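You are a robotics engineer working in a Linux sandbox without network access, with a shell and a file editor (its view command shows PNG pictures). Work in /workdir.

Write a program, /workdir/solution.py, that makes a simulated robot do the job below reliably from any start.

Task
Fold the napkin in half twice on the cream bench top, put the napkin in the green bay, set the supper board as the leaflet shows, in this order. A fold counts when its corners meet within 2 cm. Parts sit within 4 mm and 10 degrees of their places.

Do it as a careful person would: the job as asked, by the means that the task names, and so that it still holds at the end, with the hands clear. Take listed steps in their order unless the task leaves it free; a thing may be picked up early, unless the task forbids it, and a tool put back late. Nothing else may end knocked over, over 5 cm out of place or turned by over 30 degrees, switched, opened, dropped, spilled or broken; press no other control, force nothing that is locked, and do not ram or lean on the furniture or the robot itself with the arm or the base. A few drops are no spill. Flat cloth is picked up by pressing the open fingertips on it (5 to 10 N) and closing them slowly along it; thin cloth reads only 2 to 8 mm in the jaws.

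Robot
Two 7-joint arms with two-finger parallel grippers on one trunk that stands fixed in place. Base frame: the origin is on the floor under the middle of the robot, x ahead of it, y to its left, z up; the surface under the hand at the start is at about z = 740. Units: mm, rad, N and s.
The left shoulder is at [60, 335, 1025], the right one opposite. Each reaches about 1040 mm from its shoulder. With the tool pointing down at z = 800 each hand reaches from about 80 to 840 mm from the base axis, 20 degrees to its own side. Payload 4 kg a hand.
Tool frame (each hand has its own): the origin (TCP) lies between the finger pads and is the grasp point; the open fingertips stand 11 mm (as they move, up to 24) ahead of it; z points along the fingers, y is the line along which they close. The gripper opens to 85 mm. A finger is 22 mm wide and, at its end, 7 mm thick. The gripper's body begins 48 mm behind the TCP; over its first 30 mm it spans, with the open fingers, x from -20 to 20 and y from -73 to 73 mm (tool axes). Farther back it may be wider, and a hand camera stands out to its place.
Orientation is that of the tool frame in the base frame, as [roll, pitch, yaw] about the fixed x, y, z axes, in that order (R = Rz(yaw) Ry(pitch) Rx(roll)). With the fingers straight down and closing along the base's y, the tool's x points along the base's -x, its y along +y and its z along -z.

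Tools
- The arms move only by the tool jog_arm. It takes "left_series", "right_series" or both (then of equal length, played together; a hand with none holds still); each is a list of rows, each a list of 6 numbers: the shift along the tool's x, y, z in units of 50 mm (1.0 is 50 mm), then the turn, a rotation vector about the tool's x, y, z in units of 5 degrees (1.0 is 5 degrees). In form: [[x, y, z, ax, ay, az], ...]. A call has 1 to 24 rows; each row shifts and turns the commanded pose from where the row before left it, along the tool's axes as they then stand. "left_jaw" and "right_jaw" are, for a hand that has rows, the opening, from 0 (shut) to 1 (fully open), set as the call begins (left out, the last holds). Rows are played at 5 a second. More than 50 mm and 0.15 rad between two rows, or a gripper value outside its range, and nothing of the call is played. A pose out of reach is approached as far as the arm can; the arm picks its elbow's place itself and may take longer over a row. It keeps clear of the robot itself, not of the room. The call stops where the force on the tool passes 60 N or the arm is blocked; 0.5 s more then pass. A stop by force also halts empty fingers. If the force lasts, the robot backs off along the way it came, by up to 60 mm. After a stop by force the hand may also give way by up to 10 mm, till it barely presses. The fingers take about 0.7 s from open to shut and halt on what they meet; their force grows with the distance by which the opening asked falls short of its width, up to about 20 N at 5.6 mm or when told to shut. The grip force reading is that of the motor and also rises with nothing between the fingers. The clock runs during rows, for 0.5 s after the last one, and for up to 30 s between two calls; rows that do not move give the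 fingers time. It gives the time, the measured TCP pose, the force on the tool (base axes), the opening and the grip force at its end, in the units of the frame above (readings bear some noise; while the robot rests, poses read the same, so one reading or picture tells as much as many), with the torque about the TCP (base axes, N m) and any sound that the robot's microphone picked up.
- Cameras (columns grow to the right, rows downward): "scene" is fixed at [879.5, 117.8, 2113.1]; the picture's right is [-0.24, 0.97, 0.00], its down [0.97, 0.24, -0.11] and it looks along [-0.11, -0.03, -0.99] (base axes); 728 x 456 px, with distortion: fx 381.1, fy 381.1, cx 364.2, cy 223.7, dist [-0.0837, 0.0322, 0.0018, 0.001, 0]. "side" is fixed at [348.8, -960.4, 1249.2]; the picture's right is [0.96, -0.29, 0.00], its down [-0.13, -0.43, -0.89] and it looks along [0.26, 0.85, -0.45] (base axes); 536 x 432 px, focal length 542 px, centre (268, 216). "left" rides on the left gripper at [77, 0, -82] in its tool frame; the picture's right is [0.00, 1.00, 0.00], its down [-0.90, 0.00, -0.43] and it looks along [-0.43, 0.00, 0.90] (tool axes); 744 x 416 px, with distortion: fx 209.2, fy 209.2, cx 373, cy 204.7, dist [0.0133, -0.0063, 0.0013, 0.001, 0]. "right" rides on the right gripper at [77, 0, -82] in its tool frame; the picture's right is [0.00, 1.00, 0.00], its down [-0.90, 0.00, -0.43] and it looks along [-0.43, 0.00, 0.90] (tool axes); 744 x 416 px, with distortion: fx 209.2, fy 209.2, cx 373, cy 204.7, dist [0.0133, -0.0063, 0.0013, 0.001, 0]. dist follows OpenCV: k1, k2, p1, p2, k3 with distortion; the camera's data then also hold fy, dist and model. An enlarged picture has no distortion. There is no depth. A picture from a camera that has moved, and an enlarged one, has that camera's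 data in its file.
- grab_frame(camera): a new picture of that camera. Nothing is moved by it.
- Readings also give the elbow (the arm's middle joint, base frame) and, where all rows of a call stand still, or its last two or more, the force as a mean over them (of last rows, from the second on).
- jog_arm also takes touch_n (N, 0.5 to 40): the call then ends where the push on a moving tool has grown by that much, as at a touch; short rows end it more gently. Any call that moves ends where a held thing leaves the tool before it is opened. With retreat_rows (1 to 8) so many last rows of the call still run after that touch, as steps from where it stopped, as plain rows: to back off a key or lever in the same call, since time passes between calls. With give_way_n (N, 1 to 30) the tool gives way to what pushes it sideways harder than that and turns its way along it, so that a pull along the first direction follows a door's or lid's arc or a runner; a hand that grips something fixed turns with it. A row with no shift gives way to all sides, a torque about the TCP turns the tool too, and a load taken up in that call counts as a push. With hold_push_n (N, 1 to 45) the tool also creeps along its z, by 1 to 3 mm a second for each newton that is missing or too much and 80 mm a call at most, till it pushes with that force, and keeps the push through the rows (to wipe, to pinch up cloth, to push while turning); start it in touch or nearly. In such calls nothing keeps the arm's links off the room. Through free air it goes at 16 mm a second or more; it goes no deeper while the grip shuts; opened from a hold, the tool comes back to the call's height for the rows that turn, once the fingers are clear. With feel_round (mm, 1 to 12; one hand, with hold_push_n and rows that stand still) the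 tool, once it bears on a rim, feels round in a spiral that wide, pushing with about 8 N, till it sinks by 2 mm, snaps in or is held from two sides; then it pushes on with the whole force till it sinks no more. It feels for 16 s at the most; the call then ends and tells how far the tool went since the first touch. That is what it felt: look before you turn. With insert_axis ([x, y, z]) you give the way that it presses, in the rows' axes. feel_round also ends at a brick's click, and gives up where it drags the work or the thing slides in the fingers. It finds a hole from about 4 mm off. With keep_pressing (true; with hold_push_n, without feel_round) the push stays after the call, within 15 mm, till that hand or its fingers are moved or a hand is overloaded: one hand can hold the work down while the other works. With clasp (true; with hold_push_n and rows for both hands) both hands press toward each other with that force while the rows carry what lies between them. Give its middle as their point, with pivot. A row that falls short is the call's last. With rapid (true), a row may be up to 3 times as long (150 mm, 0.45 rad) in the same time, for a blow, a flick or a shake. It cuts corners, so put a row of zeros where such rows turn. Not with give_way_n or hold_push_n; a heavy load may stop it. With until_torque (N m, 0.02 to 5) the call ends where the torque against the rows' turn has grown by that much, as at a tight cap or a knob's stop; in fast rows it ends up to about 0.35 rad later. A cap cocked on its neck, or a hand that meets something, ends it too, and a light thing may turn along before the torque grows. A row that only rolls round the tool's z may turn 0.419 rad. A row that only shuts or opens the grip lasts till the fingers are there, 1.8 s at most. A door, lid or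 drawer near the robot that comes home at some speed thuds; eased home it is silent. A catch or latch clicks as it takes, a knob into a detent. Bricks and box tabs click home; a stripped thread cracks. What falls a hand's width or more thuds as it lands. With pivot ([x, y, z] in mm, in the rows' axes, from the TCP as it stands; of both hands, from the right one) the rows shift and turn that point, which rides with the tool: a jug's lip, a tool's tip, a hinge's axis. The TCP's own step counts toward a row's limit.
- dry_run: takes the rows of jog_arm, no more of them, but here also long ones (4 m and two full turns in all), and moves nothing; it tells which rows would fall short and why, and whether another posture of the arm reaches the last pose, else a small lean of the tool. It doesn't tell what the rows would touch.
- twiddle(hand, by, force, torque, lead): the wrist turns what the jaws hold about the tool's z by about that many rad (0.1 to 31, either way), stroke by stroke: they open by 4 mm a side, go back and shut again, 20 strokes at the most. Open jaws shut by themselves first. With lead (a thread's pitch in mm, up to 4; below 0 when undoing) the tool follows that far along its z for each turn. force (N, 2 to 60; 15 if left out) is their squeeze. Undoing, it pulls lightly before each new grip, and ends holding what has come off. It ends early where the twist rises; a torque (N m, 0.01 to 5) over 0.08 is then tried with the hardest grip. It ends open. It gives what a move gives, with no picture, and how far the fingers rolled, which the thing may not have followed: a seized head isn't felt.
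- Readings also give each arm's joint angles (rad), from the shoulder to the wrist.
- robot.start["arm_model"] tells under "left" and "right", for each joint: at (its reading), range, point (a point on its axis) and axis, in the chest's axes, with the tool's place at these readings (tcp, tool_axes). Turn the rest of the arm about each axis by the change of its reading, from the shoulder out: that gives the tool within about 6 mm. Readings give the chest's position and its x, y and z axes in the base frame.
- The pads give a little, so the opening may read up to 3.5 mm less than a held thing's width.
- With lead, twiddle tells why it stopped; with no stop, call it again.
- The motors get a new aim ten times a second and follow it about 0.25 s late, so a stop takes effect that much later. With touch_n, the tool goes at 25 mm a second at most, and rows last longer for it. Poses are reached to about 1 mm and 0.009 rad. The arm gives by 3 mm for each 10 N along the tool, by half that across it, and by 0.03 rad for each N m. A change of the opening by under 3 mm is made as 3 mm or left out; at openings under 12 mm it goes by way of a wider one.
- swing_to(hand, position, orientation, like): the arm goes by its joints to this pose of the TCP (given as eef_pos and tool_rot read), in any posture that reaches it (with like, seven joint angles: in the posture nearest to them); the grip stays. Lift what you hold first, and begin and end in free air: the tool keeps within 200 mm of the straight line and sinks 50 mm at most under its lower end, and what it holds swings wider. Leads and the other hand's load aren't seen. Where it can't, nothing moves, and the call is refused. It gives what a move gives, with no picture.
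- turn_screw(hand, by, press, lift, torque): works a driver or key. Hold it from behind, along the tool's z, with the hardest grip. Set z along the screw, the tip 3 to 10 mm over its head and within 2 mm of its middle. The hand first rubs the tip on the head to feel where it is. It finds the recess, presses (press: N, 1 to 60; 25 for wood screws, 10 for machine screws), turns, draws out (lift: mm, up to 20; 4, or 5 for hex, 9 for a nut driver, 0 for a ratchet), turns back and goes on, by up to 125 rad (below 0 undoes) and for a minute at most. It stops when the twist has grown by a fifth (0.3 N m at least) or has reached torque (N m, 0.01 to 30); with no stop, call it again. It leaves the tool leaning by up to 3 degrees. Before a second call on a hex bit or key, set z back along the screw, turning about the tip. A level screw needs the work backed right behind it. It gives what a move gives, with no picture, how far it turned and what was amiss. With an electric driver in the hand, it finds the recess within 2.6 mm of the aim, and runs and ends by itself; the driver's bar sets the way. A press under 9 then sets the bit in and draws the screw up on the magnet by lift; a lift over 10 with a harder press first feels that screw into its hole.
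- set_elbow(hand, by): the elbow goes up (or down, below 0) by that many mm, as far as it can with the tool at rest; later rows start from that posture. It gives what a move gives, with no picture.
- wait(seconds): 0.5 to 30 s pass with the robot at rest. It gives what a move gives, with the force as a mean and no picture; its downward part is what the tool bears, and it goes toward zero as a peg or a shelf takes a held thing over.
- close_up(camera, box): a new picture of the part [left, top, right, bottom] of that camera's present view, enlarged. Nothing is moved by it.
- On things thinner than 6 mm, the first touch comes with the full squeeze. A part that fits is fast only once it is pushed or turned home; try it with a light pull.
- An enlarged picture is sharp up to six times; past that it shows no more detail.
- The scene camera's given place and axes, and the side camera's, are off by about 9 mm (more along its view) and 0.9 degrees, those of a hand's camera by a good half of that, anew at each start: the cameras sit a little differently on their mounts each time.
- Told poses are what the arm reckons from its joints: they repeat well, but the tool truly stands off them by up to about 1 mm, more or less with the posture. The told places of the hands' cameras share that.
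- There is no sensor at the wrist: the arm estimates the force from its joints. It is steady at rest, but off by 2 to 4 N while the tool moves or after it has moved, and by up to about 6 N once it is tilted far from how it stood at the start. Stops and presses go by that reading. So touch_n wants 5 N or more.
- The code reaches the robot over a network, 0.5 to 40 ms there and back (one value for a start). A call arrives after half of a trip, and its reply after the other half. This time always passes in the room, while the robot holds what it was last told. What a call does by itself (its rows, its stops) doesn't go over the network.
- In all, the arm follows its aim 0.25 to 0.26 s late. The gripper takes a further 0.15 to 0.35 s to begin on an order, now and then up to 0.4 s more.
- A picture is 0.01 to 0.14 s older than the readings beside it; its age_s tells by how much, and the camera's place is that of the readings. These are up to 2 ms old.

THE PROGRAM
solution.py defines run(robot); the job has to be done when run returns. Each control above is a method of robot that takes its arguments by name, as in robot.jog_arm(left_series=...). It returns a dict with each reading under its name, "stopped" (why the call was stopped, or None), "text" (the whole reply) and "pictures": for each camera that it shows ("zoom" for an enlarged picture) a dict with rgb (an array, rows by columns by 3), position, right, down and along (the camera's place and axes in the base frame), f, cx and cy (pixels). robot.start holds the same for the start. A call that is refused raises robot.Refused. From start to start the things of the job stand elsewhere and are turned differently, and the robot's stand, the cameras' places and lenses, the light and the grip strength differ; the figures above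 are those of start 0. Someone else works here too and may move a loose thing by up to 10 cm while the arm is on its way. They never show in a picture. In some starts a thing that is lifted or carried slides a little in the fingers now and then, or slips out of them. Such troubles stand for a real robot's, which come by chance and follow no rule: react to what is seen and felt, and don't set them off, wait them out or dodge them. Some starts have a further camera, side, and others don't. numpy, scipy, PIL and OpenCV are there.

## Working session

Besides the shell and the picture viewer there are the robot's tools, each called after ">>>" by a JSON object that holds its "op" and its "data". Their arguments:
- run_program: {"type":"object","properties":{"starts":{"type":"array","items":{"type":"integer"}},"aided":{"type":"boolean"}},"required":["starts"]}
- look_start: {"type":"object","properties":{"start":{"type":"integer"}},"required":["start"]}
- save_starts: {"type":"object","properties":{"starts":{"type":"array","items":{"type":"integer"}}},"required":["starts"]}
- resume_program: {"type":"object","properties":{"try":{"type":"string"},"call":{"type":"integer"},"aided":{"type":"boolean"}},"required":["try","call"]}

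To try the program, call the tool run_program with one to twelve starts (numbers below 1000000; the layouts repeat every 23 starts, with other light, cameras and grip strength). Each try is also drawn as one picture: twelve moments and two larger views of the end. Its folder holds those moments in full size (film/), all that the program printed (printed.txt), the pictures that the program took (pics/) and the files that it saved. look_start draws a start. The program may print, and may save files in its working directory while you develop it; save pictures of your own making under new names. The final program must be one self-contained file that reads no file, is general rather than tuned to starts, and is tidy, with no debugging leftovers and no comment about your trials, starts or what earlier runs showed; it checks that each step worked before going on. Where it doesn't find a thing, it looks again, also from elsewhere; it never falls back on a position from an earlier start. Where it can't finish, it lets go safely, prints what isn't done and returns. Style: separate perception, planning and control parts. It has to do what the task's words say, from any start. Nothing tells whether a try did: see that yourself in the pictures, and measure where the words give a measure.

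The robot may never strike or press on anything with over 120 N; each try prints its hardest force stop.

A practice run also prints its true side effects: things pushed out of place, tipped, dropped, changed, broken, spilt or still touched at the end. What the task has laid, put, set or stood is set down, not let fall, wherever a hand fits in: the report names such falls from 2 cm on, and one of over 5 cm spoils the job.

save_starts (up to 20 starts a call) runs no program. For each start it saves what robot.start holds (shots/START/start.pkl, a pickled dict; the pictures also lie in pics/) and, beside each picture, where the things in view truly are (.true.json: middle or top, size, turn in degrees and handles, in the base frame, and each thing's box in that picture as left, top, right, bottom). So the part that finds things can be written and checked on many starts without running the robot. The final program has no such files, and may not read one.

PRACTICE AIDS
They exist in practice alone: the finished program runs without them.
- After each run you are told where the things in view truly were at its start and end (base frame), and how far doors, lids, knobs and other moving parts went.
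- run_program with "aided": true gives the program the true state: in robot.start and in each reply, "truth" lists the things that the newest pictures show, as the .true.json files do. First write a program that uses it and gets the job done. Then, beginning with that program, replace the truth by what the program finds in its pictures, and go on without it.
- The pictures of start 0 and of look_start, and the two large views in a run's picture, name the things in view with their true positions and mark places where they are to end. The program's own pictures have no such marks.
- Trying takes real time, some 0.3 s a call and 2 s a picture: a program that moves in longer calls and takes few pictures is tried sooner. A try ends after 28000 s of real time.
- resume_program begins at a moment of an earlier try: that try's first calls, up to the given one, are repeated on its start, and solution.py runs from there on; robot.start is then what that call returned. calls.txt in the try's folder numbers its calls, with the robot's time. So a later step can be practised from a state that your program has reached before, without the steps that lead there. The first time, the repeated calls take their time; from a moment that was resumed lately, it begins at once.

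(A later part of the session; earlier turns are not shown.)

```bash
cd /workdir && cat src/4*.py src/5*.py
```

```text
# ---------------------------------------------------------------- the napkin

def find_front(view, front):
    """Corrects a frame on the bench's front edge by a view from over the bench. None if the edge doesn't show."""
    xs, ys = np.arange(-45, 45.1, 0.5), np.arange(-300, 301, 5.0)
    warmth = view.sample(view.rgb[..., 0] - view.rgb[..., 2], front.out([[(x, y, 0) for x in xs] for y in ys]))
    rise = np.nan_to_num(warmth[:, 8:] - warmth[:, :-8])
    shows = rise.max(1) > 12
    if shows.sum() < 40:
        return None
    xs, ys = xs[rise.argmax(1) + 4][shows], ys[shows]
    fit = least_squares(lambda line: line[0] - line[1] * ys / LEVER - xs, [np.median(xs), 0], loss="cauchy")
    return front.along(fit.x[0]).turned(fit.x[1] / LEVER) if np.sum(np.abs(fit.fun) < 1.5) > 35 else None


@dataclass
class Tip:
    """A point of the napkin's outline. `lattice` tells how much it looks like a true corner."""
    p: np.ndarray
    outward: float
    angle: float
    lattice: float

    @property
    def plain(self):
        """A corner that lies flat shows its cell."""
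        return self.lattice > 0.42

    @property
    def true(self):
        """A pleated corner is sharper than any fold's end."""
        return self.plain or self.angle < 1.3

    @property
    def spot(self):
        """Where it is pinched."""
        return above(self.p - INSET * toward(self.outward))


@dataclass
class Hem:
    """An edge of the napkin: a frame at its middle with x pointing into the cloth, and half its length."""
    frame: Pose
    half: float
    flaws: tuple = (0.0, 0.0)   # how far its left and its right corner are out of true

    @staticmethod
    def between(left, right, flaws=(0.0, 0.0)):
        return Hem(Pose.level((left + right) / 2, bearing(left - right) - np.pi / 2), norm(flat(left - right)) / 2, flaws)

    @property
    def whole(self):
        """Whether it is a whole side of the napkin, and not the end of the once folded strip."""
        return self.half > SIDE / 3

    @property
    def height(self):
        return 2.0 if self.whole else 4.5

    def corners(self):
        return self.frame.out([(0, side * self.half, 0) for side in SIDES])

    def at(self, frame):
        return replace(self, frame=frame)


class Cloth:
    """The napkin as it shows from above: its outline, and the white lines on it."""
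    STEP = 1.5

    def __init__(self, view, frame, half):
        self.frame, self.half = frame, half
        points = grid(frame, half, half, self.STEP)
        red, yellow = view.sample(view.red, points), view.sample(view.yellow, points)
        mask = ((red > 0.5) & (yellow < 0.3) | (red > 0.33) & (yellow < 0.06)).astype(np.uint8)
        mask = cv2.morphologyEx(cv2.morphologyEx(mask, cv2.MORPH_CLOSE, disc(9)), cv2.MORPH_OPEN, disc(3))
        contours = cv2.findContours(mask, cv2.RETR_EXTERNAL, cv2.CHAIN_APPROX_NONE)[0]
        contour = max(contours, key=cv2.contourArea, default=np.zeros((1, 1, 2), np.int32))
        self.mask = cv2.drawContours(np.zeros_like(mask), [contour], 0, 1, -1)
        self.share = self.mask.sum() * (self.STEP / SIDE) ** 2
        if self.share < 0.05:
            raise Unseen("the napkin does not show")
        unseen = np.pad(np.isnan(red), 1, constant_values=True)
        self.whole = not np.any(unseen & (cv2.dilate(np.pad(self.mask, 1), disc(5)) > 0))
        self.middle = points[self.mask > 0].mean(0)
        self.white = np.nan_to_num(1 - red / np.nanpercentile(red[self.mask > 0], 65))
        self.outline = self.even(points[contour[:, 0, 1], contour[:, 0, 0]])

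    @staticmethod
    def even(points, pitch=2.0):
        """A closed line, smoothed and counterclockwise, with its points evenly spaced."""
        points = sum(np.roll(points, shift, 0) for shift in (-1, 0, 1)) / 3
        if np.cross(points - points[0], np.roll(points, -1, 0) - points[0])[:, 2].sum() < 0:
            points = points[::-1]
        points = np.vstack([points, points[:1]])
        along = np.r_[0, np.cumsum(np.linalg.norm(np.diff(points, axis=0), axis=1))]
        return np.column_stack([np.interp(np.arange(0, along[-1], pitch), along, axis) for axis in points.T])

    def sample(self, image, points):
        """One of its images at a two-dimensional array of points."""
        cells = ((self.frame.into(points)[..., :2] + self.half) / self.STEP - 0.5).astype(np.float32)
        return cv2.remap(image.astype(np.float32), cells[..., 1], cells[..., 0], cv2.INTER_LINEAR)

    def depth(self, point, outward):
        """How far the napkin goes back from a point."""
        return float(np.max((point - self.outline) @ toward(outward)))

    def reach(self, frame):
        """How far the outline goes along a frame's x axis; 0 if it doesn't cross that."""
        local = frame.into(self.outline)
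        near = local[np.abs(local[:, 1]) < 9, 0]
        return float(np.median(near[near > near.max() - 15])) if near.size else 0.0

    def white_line(self, frame):
        """The x of the white line that crosses a frame's x axis close by its origin; NaN if none shows."""
        offsets = np.arange(-18, 18.1, 0.5)
        points = frame.out([[(x, y, 0) for x in offsets] for y in range(-18, 19, 2)])
        profile = np.median(self.sample(self.white, points), axis=0)
        weights = np.maximum(profile - 0.6 * profile.max(), 0) * (np.abs(offsets - offsets[profile.argmax()]) < 7)
        return float(weights @ offsets / weights.sum()) if profile.max() - profile.min() > 0.25 else np.nan

    def ledge(self, frame, line=1):
        """How far the outline lies past the top layer's hem that a frame's x axis points to, by a white line."""
        return 6 - self.white_line(frame.along(self.reach(frame) - HEM - (line - 1) * CELL - 6))

    def within_corner(self, frame, side):
        """Frames within the corner near a frame's origin that point to its two edges: back along x, and to that side."""
        inner = frame.along(32, -32 * side)
        for _ in range(2):
            inner = inner.along(32 - self.reach(inner.turned(np.pi)))
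            inner = inner.along(0, side * (self.reach(inner.turned(side * np.pi / 2)) - 32))
        return inner.turned(np.pi), inner.turned(side * np.pi / 2)

    def corner(self, hem, side, front):
        """Where a corner of a hem truly lies, and how far it is out of true.

        Of two layers the mean counts. A hem that droops past the bench's front edge is
        measured by its second white line, and counts as if it stuck straight out.
        """
        back, aside = self.within_corner(hem.frame.along(0, side * hem.half), side)
        outward = back.R[:, 0] + aside.R[:, 0]
        square = back.p + 32 * outward
        near = self.outline[np.argsort(np.linalg.norm(self.outline - square, axis=1))[:15]]
        tip = near[np.argmax(near @ outward)] + 1.5 * outward
        ledges = np.nan_to_num([self.ledge(back), self.ledge(aside)], nan=CELL / 2)
        insets = np.clip(ledges - 3, 0, 16) / 2
        if front.into(square)[0] < -3:
            tip, ledges[0] = square, 0.0
            insets[0] = np.nan_to_num(-11 - self.white_line(back.along(32 + 11 - HEM - CELL)))
        flaw = max(np.abs(ledges).max(), norm(flat(tip - square)))
        return above(tip - insets[0] * back.R[:, 0] - insets[1] * aside.R[:, 0]), float(flaw)

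    def hem(self, expected, front):
        """The hem that lies about where one is expected."""
        for _ in range(2):
            points, flaws = zip(*(self.corner(expected, side, front) for side in SIDES))
            expected = Hem.between(*points, flaws)
        return expected

    def gap(self, frame, side, folds):
        """How far apart the napkin's own corners lie, after so many folds, at the corner near a frame's origin.

        Where a fold lies behind a hem, a lower layer that doesn't show lacks what the top one has too much.
        """
        misses = []
        for index, edge in enumerate(self.within_corner(frame, side)):
            excess = self.reach(edge) + self.reach(edge.turned(np.pi)) - HALF_FOLDED
            misses.append(max(abs(np.nan_to_num(self.ledge(edge), nan=SIDE)), 1.4 * excess * (index < folds)))
        return float(np.hypot(*misses))

    def box(self):
        """The rectangle that fits the outline: its frame, with x along the shorter side, and half sizes."""
        middle, sides, degrees = cv2.minAreaRect(self.outline[:, :2].astype(np.float32))

        def misses(values):
            local = np.abs(Pose.level(values[:2], values[2] / LEVER).into(self.outline)[:, :2])
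            return (local - values[3:]).max(1)

        start = [*middle, np.radians(degrees) * LEVER, *np.divide(sides, 2)]
        x, y, turn, *half = least_squares(misses, start, loss="cauchy", f_scale=3.0).x
        frame = Pose.level((x, y), turn / LEVER + np.pi / 2 * (half[0] > half[1]))
        return frame, np.sort(half)

    def askew(self, *sides):
        """By how much its outline differs from a rectangle with these sides, the shorter first."""
        frame, half = self.box()
        misses = (np.abs(frame.into(self.outline)[:, :2]) - half).max(1)
        return float(max(np.abs(2 * half - sides).max(), np.percentile(np.abs(misses), 90)))

    def line_strength(self, corner, edge, across):
        """How plainly a white line runs along an edge, a cell away from it."""
        along = np.linspace(6, 62, 20)
        offsets = np.array([(near, near + slant) for near in np.arange(31, 45, 1.5) for slant in np.arange(-9, 10, 3)])
        away = offsets[:, :1] + (offsets[:, 1:] - offsets[:, :1]) * along / 62
        points = corner + along[:, None] * edge + away[..., None] * across
        line = self.sample(self.white, points) - self.sample(self.white, points - 9 * across)
        return float(np.percentile(line, 30, axis=1).max())

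    def tips(self):
        """The outline's sharp points, the likeliest true corner first."""
        line = self.outline
        ahead, behind = (np.roll(line, -24 * sign, 0) - np.roll(line, -4 * sign, 0) for sign in (1, -1))
        angles = np.arctan2(np.cross(ahead, behind)[:, 2], (ahead * behind).sum(1)) % (2 * np.pi)
        bulge = np.cross(np.roll(line, -9, 0) - line, np.roll(line, 9, 0) - line)[:, 2] / -np.linalg.norm(
            np.roll(line, -9, 0) - np.roll(line, 9, 0), axis=1)
        tips = []
        for index in np.argsort(bulge):
            if bulge[index] > -4.5:
                break
            if angles[index] < 2.4 and all(norm(line[index] - tip.p) > 35 for tip in tips):
                first, second = unit(ahead[index]), unit(behind[index])
                outward = bearing(first) + angles[index] / 2 + np.pi
                point = line[index] + 3 * toward(outward)
                lattice = min(self.line_strength(point, first, second), self.line_strength(point, second, first))
                tips.append(Tip(point, wrap(outward), angles[index], lattice))
        return sorted(tips, key=lambda tip: -tip.lattice)

    def hems(self):
        """The edges that may be whole hems of the napkin. A corner that doesn't show plainly counts as flawed."""
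        found = []
        for left, right in permutations(self.tips(), 2):
            hem = Hem.between(left.p, right.p, tuple(0.0 if tip.plain else 15.0 if tip.true else 30.0 for tip in (left, right)))
            askew = [wrap(tip.outward - hem.frame.yaw - side * 0.75 * np.pi) for tip, side in zip((left, right), SIDES)]
            if (0.8 < 2 * hem.half / SIDE < 1.07 and np.abs(askew).max() < 0.6 and sum(hem.flaws) < 50
                    and hem.frame.into(self.outline)[:, 0].min() > -40):
                found.append(hem)
        return found


# ======================================================================================
# Planning
# ======================================================================================

OPENING = 85.0
WRIST = 310.0       # from the TCP back to the wrist
REACH = 715.0       # the farthest that the wrist should be from the shoulder
PAD = 11.0          # half a finger's width
HOVER = 75.0        # how far over its grasp a hand stops to look
SPARE = 12.0        # how much wider than a part the fingers open


def tip_length(opening):
    """How far the fingertips stand ahead of the TCP."""
    return float(np.interp(opening, (0, 25, 42, 64, 85), (23.9, 23.9, 22.0, 17.6, 11.0)))


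def tool_axes(side, lean=0.0, roll=0.0):
    """Fingers down and the camera toward `side`; a lean points the fingers that way too."""
    return spin(side) @ rot([roll, 0, 0]) @ rot([0, -lean, 0]) @ np.diag([1.0, -1.0, -1.0])


class Arm:
    """What an arm can reach."""

    def __init__(self, model, chest):
        self.shoulder = np.array(model["point"][1]) + chest
        self.roll_sign = np.sign(np.dot(model["axis"][6], model["tool_axes"][2]))

    def stretch(self, pose):
        return norm(pose.out([0, 0, -WRIST]) - self.shoulder)

    def reaches(self, *poses):
        return all(self.stretch(pose) < REACH for pose in poses)

    def outward(self, point):
        return bearing(point - self.shoulder)

    def way(self, start, goal, last_joint):
        """Poses from start to goal that roll the wrist the way which keeps it off its stops."""
        change = Rotation.from_matrix(start.R.T @ goal.R).as_quat()
        twist = wrap(2 * np.arctan2(change[2], change[3]))
        swing = rotvec(start.R.T @ goal.R @ spin(-twist))
        drift = wrap(self.outward(goal.p) - self.outward(start.p))
        twist = min((twist, twist - np.sign(twist) * 2 * np.pi),
                    key=lambda turn: abs(last_joint + self.roll_sign * (turn + drift)))
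        count = int(1 + np.hypot(twist, norm(swing)) / 0.28)
        return [Pose(start.p + share * (goal.p - start.p), start.R @ rot(share * swing) @ spin(share * twist))
                for share in np.arange(1, count + 1) / count]

    def rest_pose(self):
        side = np.sign(self.shoulder[1]) * 0.75
        return Pose(above(self.shoulder + 370 * toward(side), 360), tool_axes(side, 0.2))

    def vantage(self, camera, point, distance, turn=0.0, lean=0.44, aim=0.12):
        """A tool pose whose camera faces the point from about this far, leaning as much as it must."""
        side = self.outward(point)
        for extra in np.arange(0, 0.9, 0.04):
            axes = rot(-(lean + extra) * toward(side + np.pi / 2)) @ tool_axes(side + turn)
            sight = axes @ camera.R @ unit([0, -aim, 1])
            pose = Pose(point - distance * sight - axes @ camera.p, axes)
            if self.reaches(pose):
                break
        while not self.reaches(pose):
            pose = pose.moved(-10 * toward(side))
        return pose


def gripper_points(opening):
    """Points on the outside of the fingers, the gripper's body and the camera, in the tool frame."""
    tip, half = tip_length(opening), opening / 2
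    sections = [(PAD, half, tip), (PAD, half + 7, tip), (PAD, half + 12, tip - 12), (PAD, half + 13, tip - 30),
                (18, half + 28, tip - 48), (20, 25, -48), (20, 73, -55), (38, 60, -90)]
    points = [(sx * x, sy * y, z) for x, y, z in sections for sx in (-1, 0, 1) for sy in (-1, 1)]
    points += [(x, y, z) for x, z in ((50, -72), (75, -64), (100, -72)) for y in (-24, 0, 24)]
    return np.array(points, float)


def columns(part):
    """Rows of x, y, radius and top z of upright cylinders that hold a part."""
    kind, pose = part.kind, part.pose
    if kind is CARROT:
        centres = pose.out([(x, 0, 9) for x in np.linspace(-45, 45, 7)])
        return np.c_[centres[:, :2], np.linspace(15, 10, 7), centres[:, 2] + np.linspace(17, 7, 7)]
    centres = pose.out([(0, 0, h) for h in np.linspace(0, kind.height, 4)])
    top = centres[:, 2].max() + kind.radius * norm(pose.R[:2, 2])
    return np.c_[centres[:, :2], np.full(4, kind.radius), np.full(4, top)]


class Surroundings:
    """The things that a hand has to keep clear of."""

    def __init__(self, bench, board, parts):
        self.bench, self.board = bench, board
        self.columns = np.vstack([np.array([[0.0, 0.0, 0.0, 0.0]])] + [columns(part) for part in parts])

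    def clearance(self, points):
        """The least distance from these points to the parts, the board and its bay."""
        aside = np.linalg.norm(points[:, None, :2] - self.columns[:, :2], axis=2) - self.columns[:, 2]
        least = np.maximum(aside, points[:, None, 2] - self.columns[:, 3]).min()
        local = self.board.into(points)
        for middle, half, top in (((0, 0), BOARD_HALF, DECK - 4), (BAY_MIDDLE[:2], (BAY_HALF + 6,) * 2, BAY_WALL + 6)):
            aside = (np.abs(local[:, :2] - middle) - half).max(1)
            least = min(least, np.maximum(aside, local[:, 2] - top).min())
        return float(least)

    def cost(self, points):
        """Grows as the points come near a thing, or near the leaflet at the back of the bench."""
        local = self.bench.into(points)
        beyond = max(0.0, np.max(local[:, 0] - 0.3 * local[:, 2]) - 30)
        clearance = self.clearance(points)
        return 0.03 * max(0.0, 12 - clearance) + 0.5 * max(0.0, 3 - clearance) + 0.01 * beyond

    def carrying_height(self, start, goal, load, least):
        """The lowest lift over the goal at which tool and load pass clear of everything."""
        for lift in np.arange(least, 200, 8.0):
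            ends = [Pose(np.r_[pose.p[:2], goal.p[2] + lift], pose.R) for pose in (start, goal)]
            way = [ends[0].blend(ends[1], share).out(load) for share in np.linspace(0, 1, 40)]
            if ends[0].p[2] > start.p[2] + 15 and self.clearance(np.vstack(way)) > 12:
                break
        return float(lift)


def grip_on(kind, side, lean, roll=0.0):
    """The tool's pose in a part's frame when it holds that part."""
    axes = tool_axes(side, lean, roll)
    tip = tip_length(kind.grip_width)
    contact = np.array([-np.clip(20 * np.sin(lean), -5, 5), 0, tip - 4])
    if kind is CARROT:
        pose = Pose(np.array([-4.0, 0, 9.6]) - axes @ contact, axes)
    else:
        pose = Pose(-axes @ contact, axes)
    lowest = pose.out(gripper_points(kind.grip_width + SPARE * (kind is CARROT))[:12])[:, 2].min()
    if kind is CARROT:
        return pose.raised(np.clip(1.5 - lowest, -2, 2))
    return pose.raised(kind.grip_height - lowest)


@dataclass
class Transfer:
    """How a part is taken to its seat: by which hand and grip, and how it is turned at each end."""
    kind: Kind
    hand: str
    grip: Pose
    pick_yaw: float
    seat_turn: float

    def grasp(self, part):
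        return Pose(part.pose.p, spin(self.pick_yaw)) @ self.grip


def plan_transfer(arms, world, part, seat):
    """The plainest way to take a part to its seat that is within reach and clear of other things."""
    kind = part.kind
    points = gripper_points(kind.grip_width + SPARE)
    if kind is CARROT:
        grips = [(side, lean, roll) for side in (0, np.pi) for lean in np.radians(np.arange(-30, 41, 10))
                 for roll in np.radians(np.arange(-30, 31, 5))]
    else:
        grips = [(0, lean, 0) for lean in np.radians(np.arange(0, 41, 4))]

    def rate(arm, grip, spot, yaw):
        tool = Pose(spot, spin(yaw)) @ grip
        off = wrap(tool.yaw - arm.outward(spot))
        if abs(off) > 2.4 or not arm.reaches(tool, tool.raised(70)):
            return np.inf
        return 0.12 * off ** 2 + world.cost(tool.out(points))

    best, best_cost = None, np.inf
    for side, lean, roll in sorted(grips, key=lambda grip: abs(grip[1]) + 3 * abs(grip[2])):
        effort = abs(lean) + 3 * abs(roll)
        if effort > best_cost:
            break
        grip = grip_on(kind, side, lean, roll)
        for hand, arm in arms.items():
            turns = [0.0] if kind is CARROT else np.radians(np.arange(0, 360, 6))
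            picks = [rate(arm, grip, part.pose.p, part.pose.yaw + turn) for turn in turns]
            places = [rate(arm, grip, seat.p, seat.yaw + turn) for turn in turns]
            costs = effort + np.add.outer(picks, places)
            if kind.period:
                costs[np.abs(wrap(np.subtract.outer(turns, turns), kind.period)) > 0.01] = np.inf
            pick, place = np.unravel_index(np.argmin(costs), costs.shape)
            if costs[pick, place] < best_cost:
                best_cost = costs[pick, place]
                best = Transfer(kind, hand, grip, part.pose.yaw + turns[pick], turns[place])
    if best is None:
        raise Failure(f"the {kind.name} is out of reach")
    return best
```

```bash
cd /workdir && cat src/6*.py src/7*.py
```

```text
# ---------------------------------------------------------------- the napkin: pulling and sliding it

OVERHANG = 110.0    # how far past the bench's end a corner may be drawn
LEG = 170.0         # the longest slide between two looks


def fingertips(point, axes, opening=0.0):
    """The tool's pose that puts the lowest part of its fingertips at a point."""
    low = np.clip(-axes[2, :2] / 0.05, -1, 1) * (0.9 * PAD, 5)
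    return Pose(point - axes @ [*low, tip_length(opening)], axes)


class Room:
    """Where on the bench top there is room for the napkin."""

    def __init__(self, world):
        self.world, self.bench = world, world.bench

    def inside(self, points, aside=0.0):
        """How far points lie within the bench's edges; `aside` moves its two ends out."""
        return (np.divide(BENCH_SIZE, 2) + (0, aside) - np.abs(self.bench.into(points)[..., :2])).min(-1)

    def clear(self, points):
        """How far points lie from the parts, the board and the leaflet that stands behind it."""
        columns, board = self.world.columns, self.world.board
        parts = (np.linalg.norm(points[..., None, :2] - columns[:, :2], axis=-1) - columns[:, 2]).min(-1)
        beside = (np.abs(board.into(points)[..., :2]) - BOARD_HALF).max(-1)
        local = (points - board.p) @ self.bench.R
        leaflet = np.maximum(BOARD_HALF[1] + 40 - local[..., 0], np.abs(local[..., 1]) - BOARD_HALF[0] - 40)
        return np.minimum(parts, np.minimum(beside + 10, leaflet))

    def free_side(self, near):
        """The way to the end of the bench, near a point, that nothing stands on, and where along it that end begins."""
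        columns, board = self.world.columns[1:], self.world.board
        way = self.bench.R[:, 1] * np.sign((near - board.p) @ self.bench.R[:, 1])
        return way, np.max(columns[:, :2] @ way[:2] + columns[:, 2], initial=board.p @ way + BOARD_HALF[0] + 40)

    def free_end(self, points, near, aside=0.0):
        """How far points lie within that end of the bench."""
        way, limit = self.free_side(near)
        return np.minimum(points @ way - limit, self.inside(points, aside))


def least_lean(arm, points, sides, opening=0.0):
    """How much the tool must lean toward `sides` to put its fingertips at points; arrays broadcast."""
    leans = np.arange(0, 1.5, 0.025)
    offset = (points - arm.shoulder)[..., None, :]
    length = WRIST + tip_length(opening)
    stretch = np.sqrt((offset[..., 0] - length * np.sin(leans) * np.cos(sides)[..., None]) ** 2
                      + (offset[..., 1] - length * np.sin(leans) * np.sin(sides)[..., None]) ** 2
                      + (offset[..., 2] + length * np.cos(leans)) ** 2)
    return np.where(stretch < REACH - 3, leans, 2.0).min(-1)


def held_pose(arm, held, point, axes):
    """The tool's pose with what it holds at a point, tilted as little as the arm's reach allows."""
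    sides = arm.outward(point) + np.pi / 2 + np.radians(np.arange(-80, 81, 5))
    tilts = -(np.arange(0, 1.5, 0.02)[:, None, None] * toward(sides)).reshape(-1, 3)
    options = Rotation.from_rotvec(tilts).as_matrix() @ axes
    stretch = np.linalg.norm(point - options @ (held + (0, 0, WRIST)) - arm.shoulder, axis=1)
    best = options[np.argmin((tilts ** 2).sum(1) + np.maximum(stretch - REACH, 0))]
    return Pose(point - best @ held, best)


@dataclass
class Pull:
    """A pull on the napkin: the points that the fingers pass, and which way its corner points at each."""
    points: np.ndarray
    headings: np.ndarray

    def poses(self, arm, inward=0.0, height=22.0):
        """The tool's pose for the pinch, `inward` from the first point, and its poses on the way."""
        spot, turns = self.points[0], self.headings - self.headings[0]
        twists = turns - [wrap(arm.outward(point) - arm.outward(spot)) for point in self.points]

        def effort(offset):
            side = self.headings[0] + offset
            twist = np.abs(wrap(side - arm.outward(spot)) + twists).max()
            return (least_lean(arm, spot, np.array(side)) + 0.4 * abs(wrap(offset, np.pi))
                    + 0.05 * twist + 2 * max(0.0, twist - 2.5))

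        side = self.headings[0] + min(np.arange(16) * np.pi / 8, key=effort)
        grasp = spot - inward * toward(self.headings[0])
        pinch = fingertips(grasp, tool_axes(side, float(least_lean(arm, grasp, np.array(side)))))
        return pinch, [held_pose(arm, pinch.into(spot), point + UP * height, tool_axes(side + turn))
                       for point, turn in zip(self.points[1:], turns[1:])]


def plan_pull(arm, room, cloth, tip, worth, overhang=OVERHANG):
    """The score of the best pull on a tip, and that pull.

    The napkin is taken to follow like a trailer. `worth` rates pulls by how far they turn the napkin
    and how far they draw it out. It may pass the bench's ends by `overhang`.
    """
    start = tip.spot
    offsets, bends, breaks = (each.ravel() for each in np.meshgrid(
        np.radians(np.arange(-90, 91, 10)), np.linspace(-0.008, 0.008, 17), (0, 8, 16)))
    points, axles = np.tile(start, (len(bends), 1)), np.tile(above(cloth.middle), (len(bends), 1))
    length = np.full(len(bends), norm(start - axles[0]))
    first, heading = bearing(start - axles[0]), tip.outward + offsets
    width = np.abs((cloth.outline - cloth.middle) @ toward(first + np.pi / 2)).max()
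    tail = cloth.depth(cloth.middle, first)
    gain, alive = np.zeros(len(bends)), np.ones(len(bends), bool)
    trace, best = [(points, np.zeros(len(bends)))], (0.0, 0, 0)

    def margins(ahead):
        aside = np.cross(UP, ahead) * np.minimum(width + 0.15 * gain, max(width, 190))[:, None]
        body = np.stack([axles + aside, axles - aside, axles - ahead * tail, points + INSET * ahead, points], 1)
        return room.free_end(body, cloth.middle, overhang) + (15, 15, 15, -20, -50)

    slack = np.minimum(margins(toward(first + gain)), 0)
    for index in range(1, 33):
        heading = heading + 20 * bends * (index > breaks)
        points = points + 20 * toward(heading)
        reach = np.linalg.norm(points - axles, axis=1)
        ahead = (points - axles) / reach[:, None]
        alive &= reach > length - 25
        more = np.maximum(reach - length, 0)
        gain, length = gain + more, np.minimum(length + 0.4 * more, np.maximum(length, DIAGONAL / 2 - INSET))
        axles = points - ahead * np.minimum(reach, length)[:, None]
        alive &= ((margins(ahead) > slack - 8).all(1) & (room.bench.into(points)[:, 0] < 200)
                  & (np.linalg.norm((points - arm.shoulder)[:, :2], axis=1) < REACH + 230))
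        turns = trace[-1][1] + wrap(bearing(ahead) - first - trace[-1][1])
        trace.append((points, turns))
        scores = (worth(turns, gain) - 2 * index - 20 * np.abs(offsets) - 1000 * np.abs(bends)
                  - 0.4 * np.maximum(-room.inside(points), 0))
        scores[~alive | (np.abs(turns) > 2.7)] = -1
        best = max(best, (scores.max(), int(scores.argmax()), index))
    score, choice, count = best
    points, turns = (np.array([step[k][choice] for step in trace[:count + 1]]) for k in (0, 1))
    return score, Pull(points, tip.outward + turns)


def plan_opening(arm, room, cloth, last):
    """The pull that is likeliest to open the napkin further, or None. `last` is the pull before it, if any.

    One that ends away from the robot is preferred, for the hem that trails then faces the front edge.
    """
    tips = [tip for tip in cloth.tips() if room.inside(tip.spot, OVERHANG + 40) > 10]
    options = [(0.0, None)]
    for tip in tips[:6]:
        wanted = 2 * (DIAGONAL - cloth.depth(tip.p, tip.outward)) + 40

        def worth(turns, gain):
            return np.minimum(gain, wanted) * (1 + 0.2 * np.cos(tip.outward + turns - room.bench.yaw))

        score, pull = plan_pull(arm, room, cloth, tip, worth, OVERHANG if last else -25)
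        trust = 1.0 if tip.lattice > 0.55 else 0.7 if tip.true else 0.2
        fresh = last is None or norm(tip.spot - last.points[-1]) > 70
        options.append((score * trust * (1.0 if fresh else 0.25), pull))
    return max(options, key=lambda option: option[0])[1]


def plan_peel(arm, hem, opening):
    """The pinch on the top layer at a hem, and the tool poses that turn that layer back like a page."""
    spot, inward = above(hem.frame.out([25, 0, 0])), hem.frame.R[:, 0]
    side = arm.outward(spot) + wrap(hem.frame.yaw + np.pi / 2 - arm.outward(spot), np.pi)
    pinch = fingertips(spot, tool_axes(side, float(least_lean(arm, spot, np.array(side), opening))))
    stops = ((10, 40, 0), (55, 92, 0.1), (125, 110, 0.2), (190, 75, 0.3), (225, 24, 0.3))
    return pinch.raised(5), [held_pose(arm, pinch.into(spot), spot + run * inward + height * UP,
                                       rot(tilt * np.cross(inward, UP)) @ pinch.R) for run, height, tilt in stops]


def shove_poses(arm, frames, opening):
    """Tool poses that press on the cloth and take it along through these frames."""
    points = np.array([frame.p for frame in frames])
    turns = np.unwrap([frame.yaw for frame in frames])
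    options = [arm.outward(points.mean(0)) + offset + turns - turns.mean() for offset in np.radians([0, 20, -20, 40, -40])]
    sides = min(options, key=lambda each: least_lean(arm, points, each, opening).max())
    lean = least_lean(arm, points, sides, opening).max()
    return [fingertips(point, tool_axes(side, lean), opening) for point, side in zip(points, sides)]


def between(*frames):
    """Frames at short steps along the way through these."""
    return [frames[0]] + [first.blend(second, share) for first, second in zip(frames, frames[1:]) for share in np.arange(1, 6) / 5]


def strain(arm, points):
    """The lean that it takes an arm to press on the farthest of these points."""
    return float(least_lean(arm, points, arm.outward(points)).max())


def distances(hem, goal):
    """How far a hem's corners are from their places, if it is to lie in a frame."""
    return np.linalg.norm(hem.corners() - hem.at(goal).corners(), axis=1)


def plan_slide(arms, hem, goal):
    """One slide that takes a whole hem toward a frame.

    Returns the frames that each pressing hand goes through, and the hem as it should then lie. Both
    hands slide a corner each if they reach; else one draws a corner, and the other corner trails.
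    """
    aim = hem.frame.blend(goal, min(1.0, LEG / max(distances(hem, goal).max(), 1.0)))
    ways = {hand: [frame.along(48, side * (hem.half - 25 + 0.6 * index)) for index, frame in enumerate(between(hem.frame, aim))]
            for hand, side in zip(HANDS, SIDES)}
    if (max(strain(arms[hand], np.array([frame.p for frame in way])) for hand, way in ways.items()) < 0.75
            and abs(wrap(hem.frame.yaw - goal.yaw)) < 1.2):
        return ways, hem.at(aim)
    corners, goals, options = hem.corners(), hem.at(goal.along(55)).corners(), []
    for hand, index, turn, length in product(HANDS, (0, 1), np.radians(np.arange(-30, 111, 10)), np.arange(50, LEG + 1, 30)):
        side, ends = SIDES[index], corners.copy()
        shift = length * toward(hem.frame.yaw + side * (np.pi / 2 + turn))
        for _ in range(8):
            ends[index] += shift / 8
            ends[1 - index] = ends[index] + 2 * hem.half * unit(ends[1 - index] - ends[index])
        start, after = hem.frame.along(35, side * (hem.half - 30)), Hem.between(*ends)
        end = after.frame.along(35, side * (hem.half - 30))
        cost = (np.linalg.norm(ends - goals, axis=1).sum() + 300 * max(0.0, strain(arms[hand], np.array([start.p, end.p])) - 0.4)
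                + 5 * np.maximum(30 - goal.into(ends)[:, 0], 0).sum() + 5 * np.maximum(np.abs(goal.into(ends)[:, 1]) - np.maximum(
                    np.abs(goal.into(corners)[:, 1]), hem.half), 0).sum())
        options.append((cost, {hand: between(start, end)}, after))
    return min(options, key=lambda option: option[0])[1:]


# ---------------------------------------------------------------- the napkin: holding it by both faces

LIP = 25.0          # how far a hem is made to hang over the bench's front edge
APEX = 38.0         # and the corner of the folded napkin
NEAREST = 295.0     # the nearest that the wrist should come to the shoulder
PLATE = ((50.0, 0.0), (118.0, 455.0))   # middle and half sizes of the plate that the arms stand on, level with the bench

# Stops of the fingertips: x from the front edge, height, and the tilt that is wished for.
TAKING = ((-50, -14), (-10, -14), (7, -14), (3, -4))
HANGING = ((0, 50, 0.3), (-10, 150, 0.5), (-30, 325, 1.2))
LAYING = ((-30, 235, 1.2), (50, 230, 1.2), (130, 195, 1.0), (220, 160, 0.75), (205, 130, 0.7), (150, 115, 0.7), (100, 75, 0.7))
RAISING = ((150, 130, 0.7), (130, 240, 0.8), (50, 325, 1.0), (-30, 325, 1.2))
# The same, with x from where the fingertips end.
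LANDING = ((18, 42, 0.7), (3, 28, 0.7), (6, 18, 0.7))
LEAVING = ((-36, 32, 0.7), (-50, 130, 0.7))
BEDDING = ((220, 260, 0.8), (220, 195, 0.8), (185, 172, 0.8), (135, 148, 0.8), (85, 112, 0.8), (38, 65, 0.9), (10, 34, 0.9), (0, 22, 0.9))
QUITTING = ((-32, 48, 0.9), (-45, 130, 0.9))


@dataclass
class Clamp:
    """A hand's hold on both faces of the cloth, in a level frame whose x axis points into the cloth.

    The fingers stand at `y`, swung about their closing line. They tilt about the frame's y axis alone.
    """
    hand: str
    arm: Arm
    y: float
    swing: float
    tilt: float     # as it takes hold

    @property
    def back(self):
        """How far the middle of the fingertips stays behind a stop's x, so that their corner does."""
        return 3 + PAD * abs(np.sin(self.swing))

    def pose(self, frame, x, height, tilt=None):
        inner = -SIDES[HANDS.index(self.hand)]
        axes = (frame.R @ rot([0, self.tilt if tilt is None else tilt, 0]) @ spin(self.swing)
                @ np.array([[0, 0, 1], [inner, 0, 0], [0, inner, 0]]))
        return Pose(frame.out([x - self.back, self.y, height]) - tip_length(0) * axes[:, 2], axes)

    def tilts(self, frame, stops):
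        """The tilts nearest to those wished for that the arm reaches with its gripper off the surface, and their cost."""
        x, height, wish = np.array(stops, float).T[..., None]
        tilts, length = np.arange(0.1, 1.35, 0.025), WRIST + tip_length(0)
        ahead, down = np.cos(self.swing) * np.cos(tilts), np.cos(self.swing) * np.sin(tilts)
        shoulder = frame.into(self.arm.shoulder)
        stretch = np.sqrt((x - self.back - length * ahead - shoulder[0]) ** 2 + (height + length * down - shoulder[2]) ** 2
                          + (self.y - length * np.sin(self.swing) - shoulder[1]) ** 2)
        sunk = 68 * np.cos(tilts) - 72 * down - height + 4
        costs = 0.3 * np.abs(tilts - wish) + 0.05 * outside(stretch, NEAREST, REACH - 5) + 0.5 * np.maximum(sunk, 0)
        return tilts[costs.argmin(1)], costs.min(1).sum()

    def poses(self, frame, stops):
        return [self.pose(frame, x, height, tilt) for (x, height, _), tilt in zip(stops, self.tilts(frame, stops)[0])]

    def width(self):
< truncated lines 275-299 >
...nge(0.1, 1.01, 0.1), (0.25, 0.4, 0.55, 0.7)):
        clamp = Clamp(hand, arms[hand], side * max(reach - 15 - 12 * swing, 0), -side * swing, tilt)
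        yield taking_cost(arms, room, clamp, frame), clamp


def plan_clamps(arms, room, frame, half):
    """The cost of folding from a hem that overhangs the front edge at a frame, and each hand's hold for that."""
    stops = HANGING + LAYING + tuple((x + 45, height, tilt) for x, height, tilt in LANDING)
    options = [[(cost + clamp.tilts(frame, stops)[1], clamp) for cost, clamp in clamp_options(arms, room, frame, hand, half)]
               for hand in HANDS]
    return min(((left[0] + right[0] + 0.1 * max(0.0, 18 + left[1].width() + right[1].width() - left[1].y + right[1].y),
                 (left[1], right[1])) for left, right in product(*options)), key=lambda option: option[0])


def stations(room, front, near, half):
    """The frames on the front edge, at the bench's free end, with this much room to each side."""
    way, limit = room.free_side(near)
    first = limit - front.p @ way + half + 25
    last = (room.bench.p - front.p) @ way + BENCH_SIZE[1] / 2 - half
    return [front.moved(way * shift) for shift in np.arange(first, max(last, first + 1), 20)]


def plan_station(arms, room, front, near, half):
    """The frame on the front edge from which a hem of this half length is best folded."""
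    frames = stations(room, front, near, half)
    costs = [plan_clamps(arms, room, frame, half)[0] + max(0.0, 0.3 - 0.2 * index) + norm(frame.p - near) / 1500
             for index, frame in enumerate(frames)]
    DBG("  station", half, front.into(frames[np.argmin(costs)].p)[1].round(), np.round(costs, 1).tolist())
    return frames[np.argmin(costs)]


@dataclass
class Delivery:
    """How the folded napkin goes to the bay. Both frames are where its open corner is held, with x along its diagonal."""
    clamp: Clamp
    station: Pose
    bed: Pose

    def way(self, station):
        """The tool's poses from the front edge to the bay's floor."""
        top = BEDDING[0][1] + DECK
        start, end = station.along(30), self.bed.along(BEDDING[0][0], 0, -DECK)
        carry = [pose for frame in between(start, end)[:-1] for pose in self.clamp.poses(frame, [(0, top, 0.8)])]
        return self.clamp.poses(station, HANGING[:2]) + carry + self.clamp.poses(self.bed, BEDDING)


def plan_delivery(arms, room, front, near):
    """The hand, the hold and the diagonal of the bay by which the folded napkin is best laid there."""
    world, options = room.world, []
    bay = Pose.level(world.board.out(BAY_MIDDLE), world.board.yaw, DECK)
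    beds = [bay.turned(np.pi / 4 + turn * np.pi / 2).along(APEX - SQUARE_DIAGONAL / 2 + 3) for turn in range(4)]
    for hand, station in product(HANDS, stations(room, front, near, SQUARE_DIAGONAL / 2 + 15)[::2]):
        for cost, clamp in clamp_options(arms, room, station, hand, 0):
            cost += clamp.tilts(station, HANGING[:2] + ((30, 272, 0.8),))[1] + norm(station.p - near) / 1500
            options += [(cost + clamp.tilts(bed, BEDDING + QUITTING)[1] + 0.2 * abs(wrap(bed.yaw - front.yaw)) ** 2,
                         Delivery(clamp, station, bed)) for bed in beds]

    def crowding(plan):
        points = np.vstack([pose.out(gripper_points(16)[24:]) for pose in plan.clamp.poses(plan.bed, BEDDING[-1:] + QUITTING[:1])])
        return 0.1 * max(0.0, 10 - world.clearance(points))

    options.sort(key=lambda option: option[0])
    cost, plan = min(((cost + crowding(plan), plan) for cost, plan in options[:400]), key=lambda option: option[0])
    DBG("  delivery", plan.clamp.hand, round(cost, 2), "crowd", round(crowding(plan), 2), round(plan.clamp.swing, 1), plan.clamp.tilt, front.into(plan.station.p)[1].round(), round(np.degrees(wrap(plan.bed.yaw - front.yaw))), np.round(plan.clamp.tilts(plan.bed, BEDDING)[0], 2).tolist())
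    return plan


# ======================================================================================
# Control
# ======================================================================================

STILL = [[0.0] * 6]
TOUCH = 5.0


class Rig:
    """The robot's arms and cameras."""

    def __init__(self, robot):
        self.robot = robot
        self.reading = start = robot.start
        self.arms = {hand: Arm(start["arm_model"][hand], np.array(start["chest position"])) for hand in HANDS}
        self.mounts = {camera: np.zeros(6) for camera in start["pictures"]}
        self.tints = {camera: np.zeros(2) for camera in start["pictures"]}
        self.lenses = {camera: View(picture, np.zeros(6), (0, 0)) for camera, picture in start["pictures"].items()}
        self.cameras = {hand: self.pose(hand).inverse() @ self.lenses[hand].told for hand in HANDS}

    def pose(self, hand):
        return Pose(np.array(self.reading[hand + "_eef_pos"], float),
                    Rotation.from_euler("xyz", self.reading[hand + "_tool_rot"]).as_matrix())

    def width(self, hand):
        return self.reading[hand + "_width"]

    def holds(self, *hands):
        """Whether there is cloth between the shut fingers of all these hands."""
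        return all(self.width(hand) > 0.6 for hand in hands)

    def look(self, camera, points=None):
        """An enlarged view that holds these points, or the whole view."""
        lens = self.lenses[camera]
        size = np.array(lens.rgb.shape[1::-1])
        low, high = np.zeros(2), size
        if points is not None:
            if camera in HANDS:
                lens.told = self.pose(camera) @ self.cameras[camera]
            lens.remount(self.mounts[camera])
            pixels = np.clip(lens.project(np.reshape(points, (-1, 3))), 0, size)
            half = size / 2 * np.clip(np.max(np.ptp(pixels, axis=0) / size), 1 / 6, 1)
            middle = np.clip((pixels.min(0) + pixels.max(0)) / 2, half, size - half)
            low, high = middle - half, middle + half
        return self.enlarge(camera, (*low, *high))

    def enlarge(self, camera, box):
        reply = self.robot.close_up(camera=camera, box=[int(round(value)) for value in box])
        return View(reply["pictures"]["zoom"], self.mounts[camera], self.tints[camera])

    def play(self, rows, opening=None, **options):
        """Plays the rows of each hand. Returns why they were stopped, or None."""
        for first in range(0, len(next(iter(rows.values()))), 24):
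            series = {hand + "_series": rows[hand][first:first + 24] for hand in rows}
            if opening is not None:
                series.update({hand + "_jaw": float(np.clip(opening / OPENING, 0, 1)) for hand in rows})
            self.reading = self.robot.jog_arm(**series, **options)
            if self.reading["stopped"]:
                break
        return self.reading["stopped"]

    def follow(self, ways, step=45.0, turn=0.145, opening=None, **options):
        """Takes the hands through their lists of poses, in step with each other."""
        now = {hand: self.pose(hand) for hand in ways}
        rows = {hand: [] for hand in ways}
        for goals in zip(*ways.values()):
            legs = {hand: (goal.p - now[hand].p, rotvec(now[hand].R.T @ goal.R)) for hand, goal in zip(ways, goals)}
            count = int(np.ceil(max(max(norm(shift) / step, norm(twist) / turn) for shift, twist in legs.values()) - 1e-4))
            for hand, (shift, twist) in legs.items():
                for index in range(count):
                    axes = now[hand].R @ rot(twist * index / count)
                    rows[hand].append((np.r_[shift @ axes / 50, twist / np.radians(5)] / count).tolist())
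            now = dict(zip(ways, goals))
        return self.play({hand: rows[hand] or STILL for hand in rows}, opening, **options)

    def move(self, hand, *poses, **options):
        return self.follow({hand: poses}, **options)

    def way(self, hand, goal, start=None):
        return self.arms[hand].way(start or self.pose(hand), goal, self.reading[hand + "_joint angles"][6])

    def travel(self, hand, goal, clear=140.0, **options):
        """Goes to a pose by way of at least this height over the bench."""
        start, arm = self.pose(hand), self.arms[hand]
        if norm(flat(goal.p - start.p)) < 25 and norm(rotvec(start.R.T @ goal.R)) < 0.2:
            return self.move(hand, goal, **options)
        ends = [pose.raised(max(0.0, TOP + clear - pose.p[2])) for pose in (start, goal)]
        stop = self.move(hand, ends[0], *self.way(hand, ends[1], ends[0]), goal, **options)
        if stop or (arm.reaches(goal) and norm(self.pose(hand).p - goal.p) > 15):
            self.move(hand, self.pose(hand).raised(30))
            stop = self.move(hand, *self.way(hand, ends[1]), goal)
        return stop

    def settle(self, hand, goal, **options):
        """Goes to a pose nearby and corrects till the tool is there."""
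        for _ in range(3):
            self.move(hand, goal, **options)
            if norm(self.pose(hand).p - goal.p) < 0.3:
                break

    def pause(self, hands, rows=1, opening=None, **options):
        return self.play({hand: STILL * rows for hand in hands}, opening, **options)

    def grip(self, hands, opening, **options):
        """Sends the fingers to an opening and waits till they have come to rest."""
        self.pause(hands, 4, opening, **options)
        for _ in range(8):
            before = [self.width(hand) for hand in hands]
            self.pause(hands, 2, **options)
            if np.allclose([self.width(hand) for hand in hands], before, atol=0.35):
                break

    def touch(self, hand, goal, slack, step=3.0):
        """Goes toward a pose till the tool meets something.

        The force reading can feign a touch, so one that comes more than `slack` early must repeat.
        """
        for _ in range(4):
            before = self.pose(hand).p
            stopped = self.move(hand, goal, step=step, touch_n=TOUCH)
            here = self.pose(hand).p
            if not stopped or norm(here - goal.p) < slack or norm(here - before) < 0.8:
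                break

    def downward(self, *hands):
        """Straight down, in the axes of these hands' tools as nearly as may be."""
        return unit(sum(-UP @ self.pose(hand).R for hand in hands)).tolist()

    def rest(self, *hands):
        for hand in hands:
            goal = self.arms[hand].rest_pose()
            if norm(self.pose(hand).p - goal.p) > 20:
                self.travel(hand, goal, clear=250)

    def view_from_above(self, hand, point, distance, half, turn=0.0, lean=0.44):
        """Takes the hand's camera over a point and returns a view of the square round it."""
        pose = self.arms[hand].vantage(self.cameras[hand], point, distance, turn, lean)
        self.travel(hand, pose)
        self.pause([hand])
        return self.look(hand, point + lathe(((half, 0),), 8))

    def view_past_fingers(self, hand, point, distance):
        """Takes the hand's camera over a point and returns the part of its view that the fingers leave free."""
        self.travel(hand, self.arms[hand].vantage(self.cameras[hand], point, distance, lean=0.15, aim=0.3))
        self.pause([hand])
        lens = self.lenses[hand]
        bottom = lens.centre[1] + 0.16 * lens.f
        half = bottom / 2 * lens.rgb.shape[1] / lens.rgb.shape[0]
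        return self.enlarge(hand, (lens.centre[0] - half, 0, lens.centre[0] + half, bottom))

    def hover(self, hand, goal, opening, clear=140.0):
        """Brings a hand to a pose in free air, in another posture of the arm if need be."""
        self.travel(hand, goal, clear, opening=opening)
        if not self.is_at(hand, goal):
            DBG("  short", hand, self.pose(hand).p - goal.p, np.round(self.reading[hand + "_joint angles"], 2).tolist())
            high = goal.raised(60)
            try:
                self.reading = self.robot.swing_to(hand=hand, position=high.p.tolist(),
                                                   orientation=Rotation.from_matrix(high.R).as_euler("xyz").tolist())
            except self.robot.Refused:
                pass
            self.move(hand, goal)
        if not self.is_at(hand, goal):
            raise Failure("the napkin is out of reach")

    def is_at(self, hand, goal):
        pose = self.pose(hand)
        return norm(pose.p - goal.p) < 8 and norm(rotvec(pose.R.T @ goal.R)) < 0.15

    def press(self, poses, opening, push):
        """Brings each hand's fingertips down on cloth, to about its pose. Returns the options that keep up the push."""
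        for hand, pose in poses.items():
            self.hover(hand, pose.raised(60), opening)
        self.follow({hand: [pose.raised(20)] for hand, pose in poses.items()}, step=20)
        bias = np.mean([self.reading[hand + "_ft_force"][2] for hand in poses])
        for hand, pose in poses.items():
            self.touch(hand, pose.raised(-10), 20)
        hold = dict(hold_push_n=float(np.clip(push + bias / 2, 2, 35)), insert_axis=self.downward(*poses))
        self.pause(poses, 2 + int(push / 5), **hold)
        DBG("   press", bias, [(self.pose(h).p - p.p, self.reading[h + "_ft_force"], round(np.degrees(np.arccos(min(1, -p.R[2, 2]))))) for h, p in poses.items()])
        return hold

    def stroke(self, ways, opening, push):
        """Presses on cloth at each hand's first pose, slides it along through the others and lifts off."""
        hold = self.press({hand: poses[0] for hand, poses in ways.items()}, opening, push)
        self.follow({hand: [pose.raised(self.pose(hand).p[2] - poses[0].p[2]) for pose in poses[1:]]
                     for hand, poses in ways.items()}, step=12, turn=0.1, **hold)
        self.follow({hand: [self.pose(hand).raised(70)] for hand in ways})

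    def pinch(self, poses, opening, push):
        """Closes each hand's fingers along the cloth that they press on. Returns whether they all hold it."""
        hold = self.press(poses, opening, push)
        self.pause(poses, 2, 0, **hold)
        for _ in range(4):
            before = [self.width(hand) for hand in poses]
            self.pause(poses, 2, **hold)
            if np.allclose([self.width(hand) for hand in poses], before, atol=0.35):
                break
        self.follow({hand: [self.pose(hand).raised(5 + 0.3 * push)] for hand in poses}, step=6)
        DBG("  pinch", [(h, self.width(h), self.reading[h + "_grasp_force"]) for h in poses])
        return self.holds(*poses)

    def unpinch(self, hands, opening, push=3.0):
        """Sets each hand's pleat down and smooths it out as the fingers open."""
        for hand in hands:
            if abs(self.pose(hand).R[2, 1]) < 0.08:
                self.touch(hand, self.pose(hand).raised(-35), 30)
                self.pause([hand], 3, opening, hold_push_n=push, insert_axis=self.downward(hand))
            else:
                self.move(hand, self.pose(hand).raised(-10))
                self.pause([hand], 3, 22)
        self.follow({hand: [self.pose(hand).raised(70)] for hand in hands}, step=20)
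```

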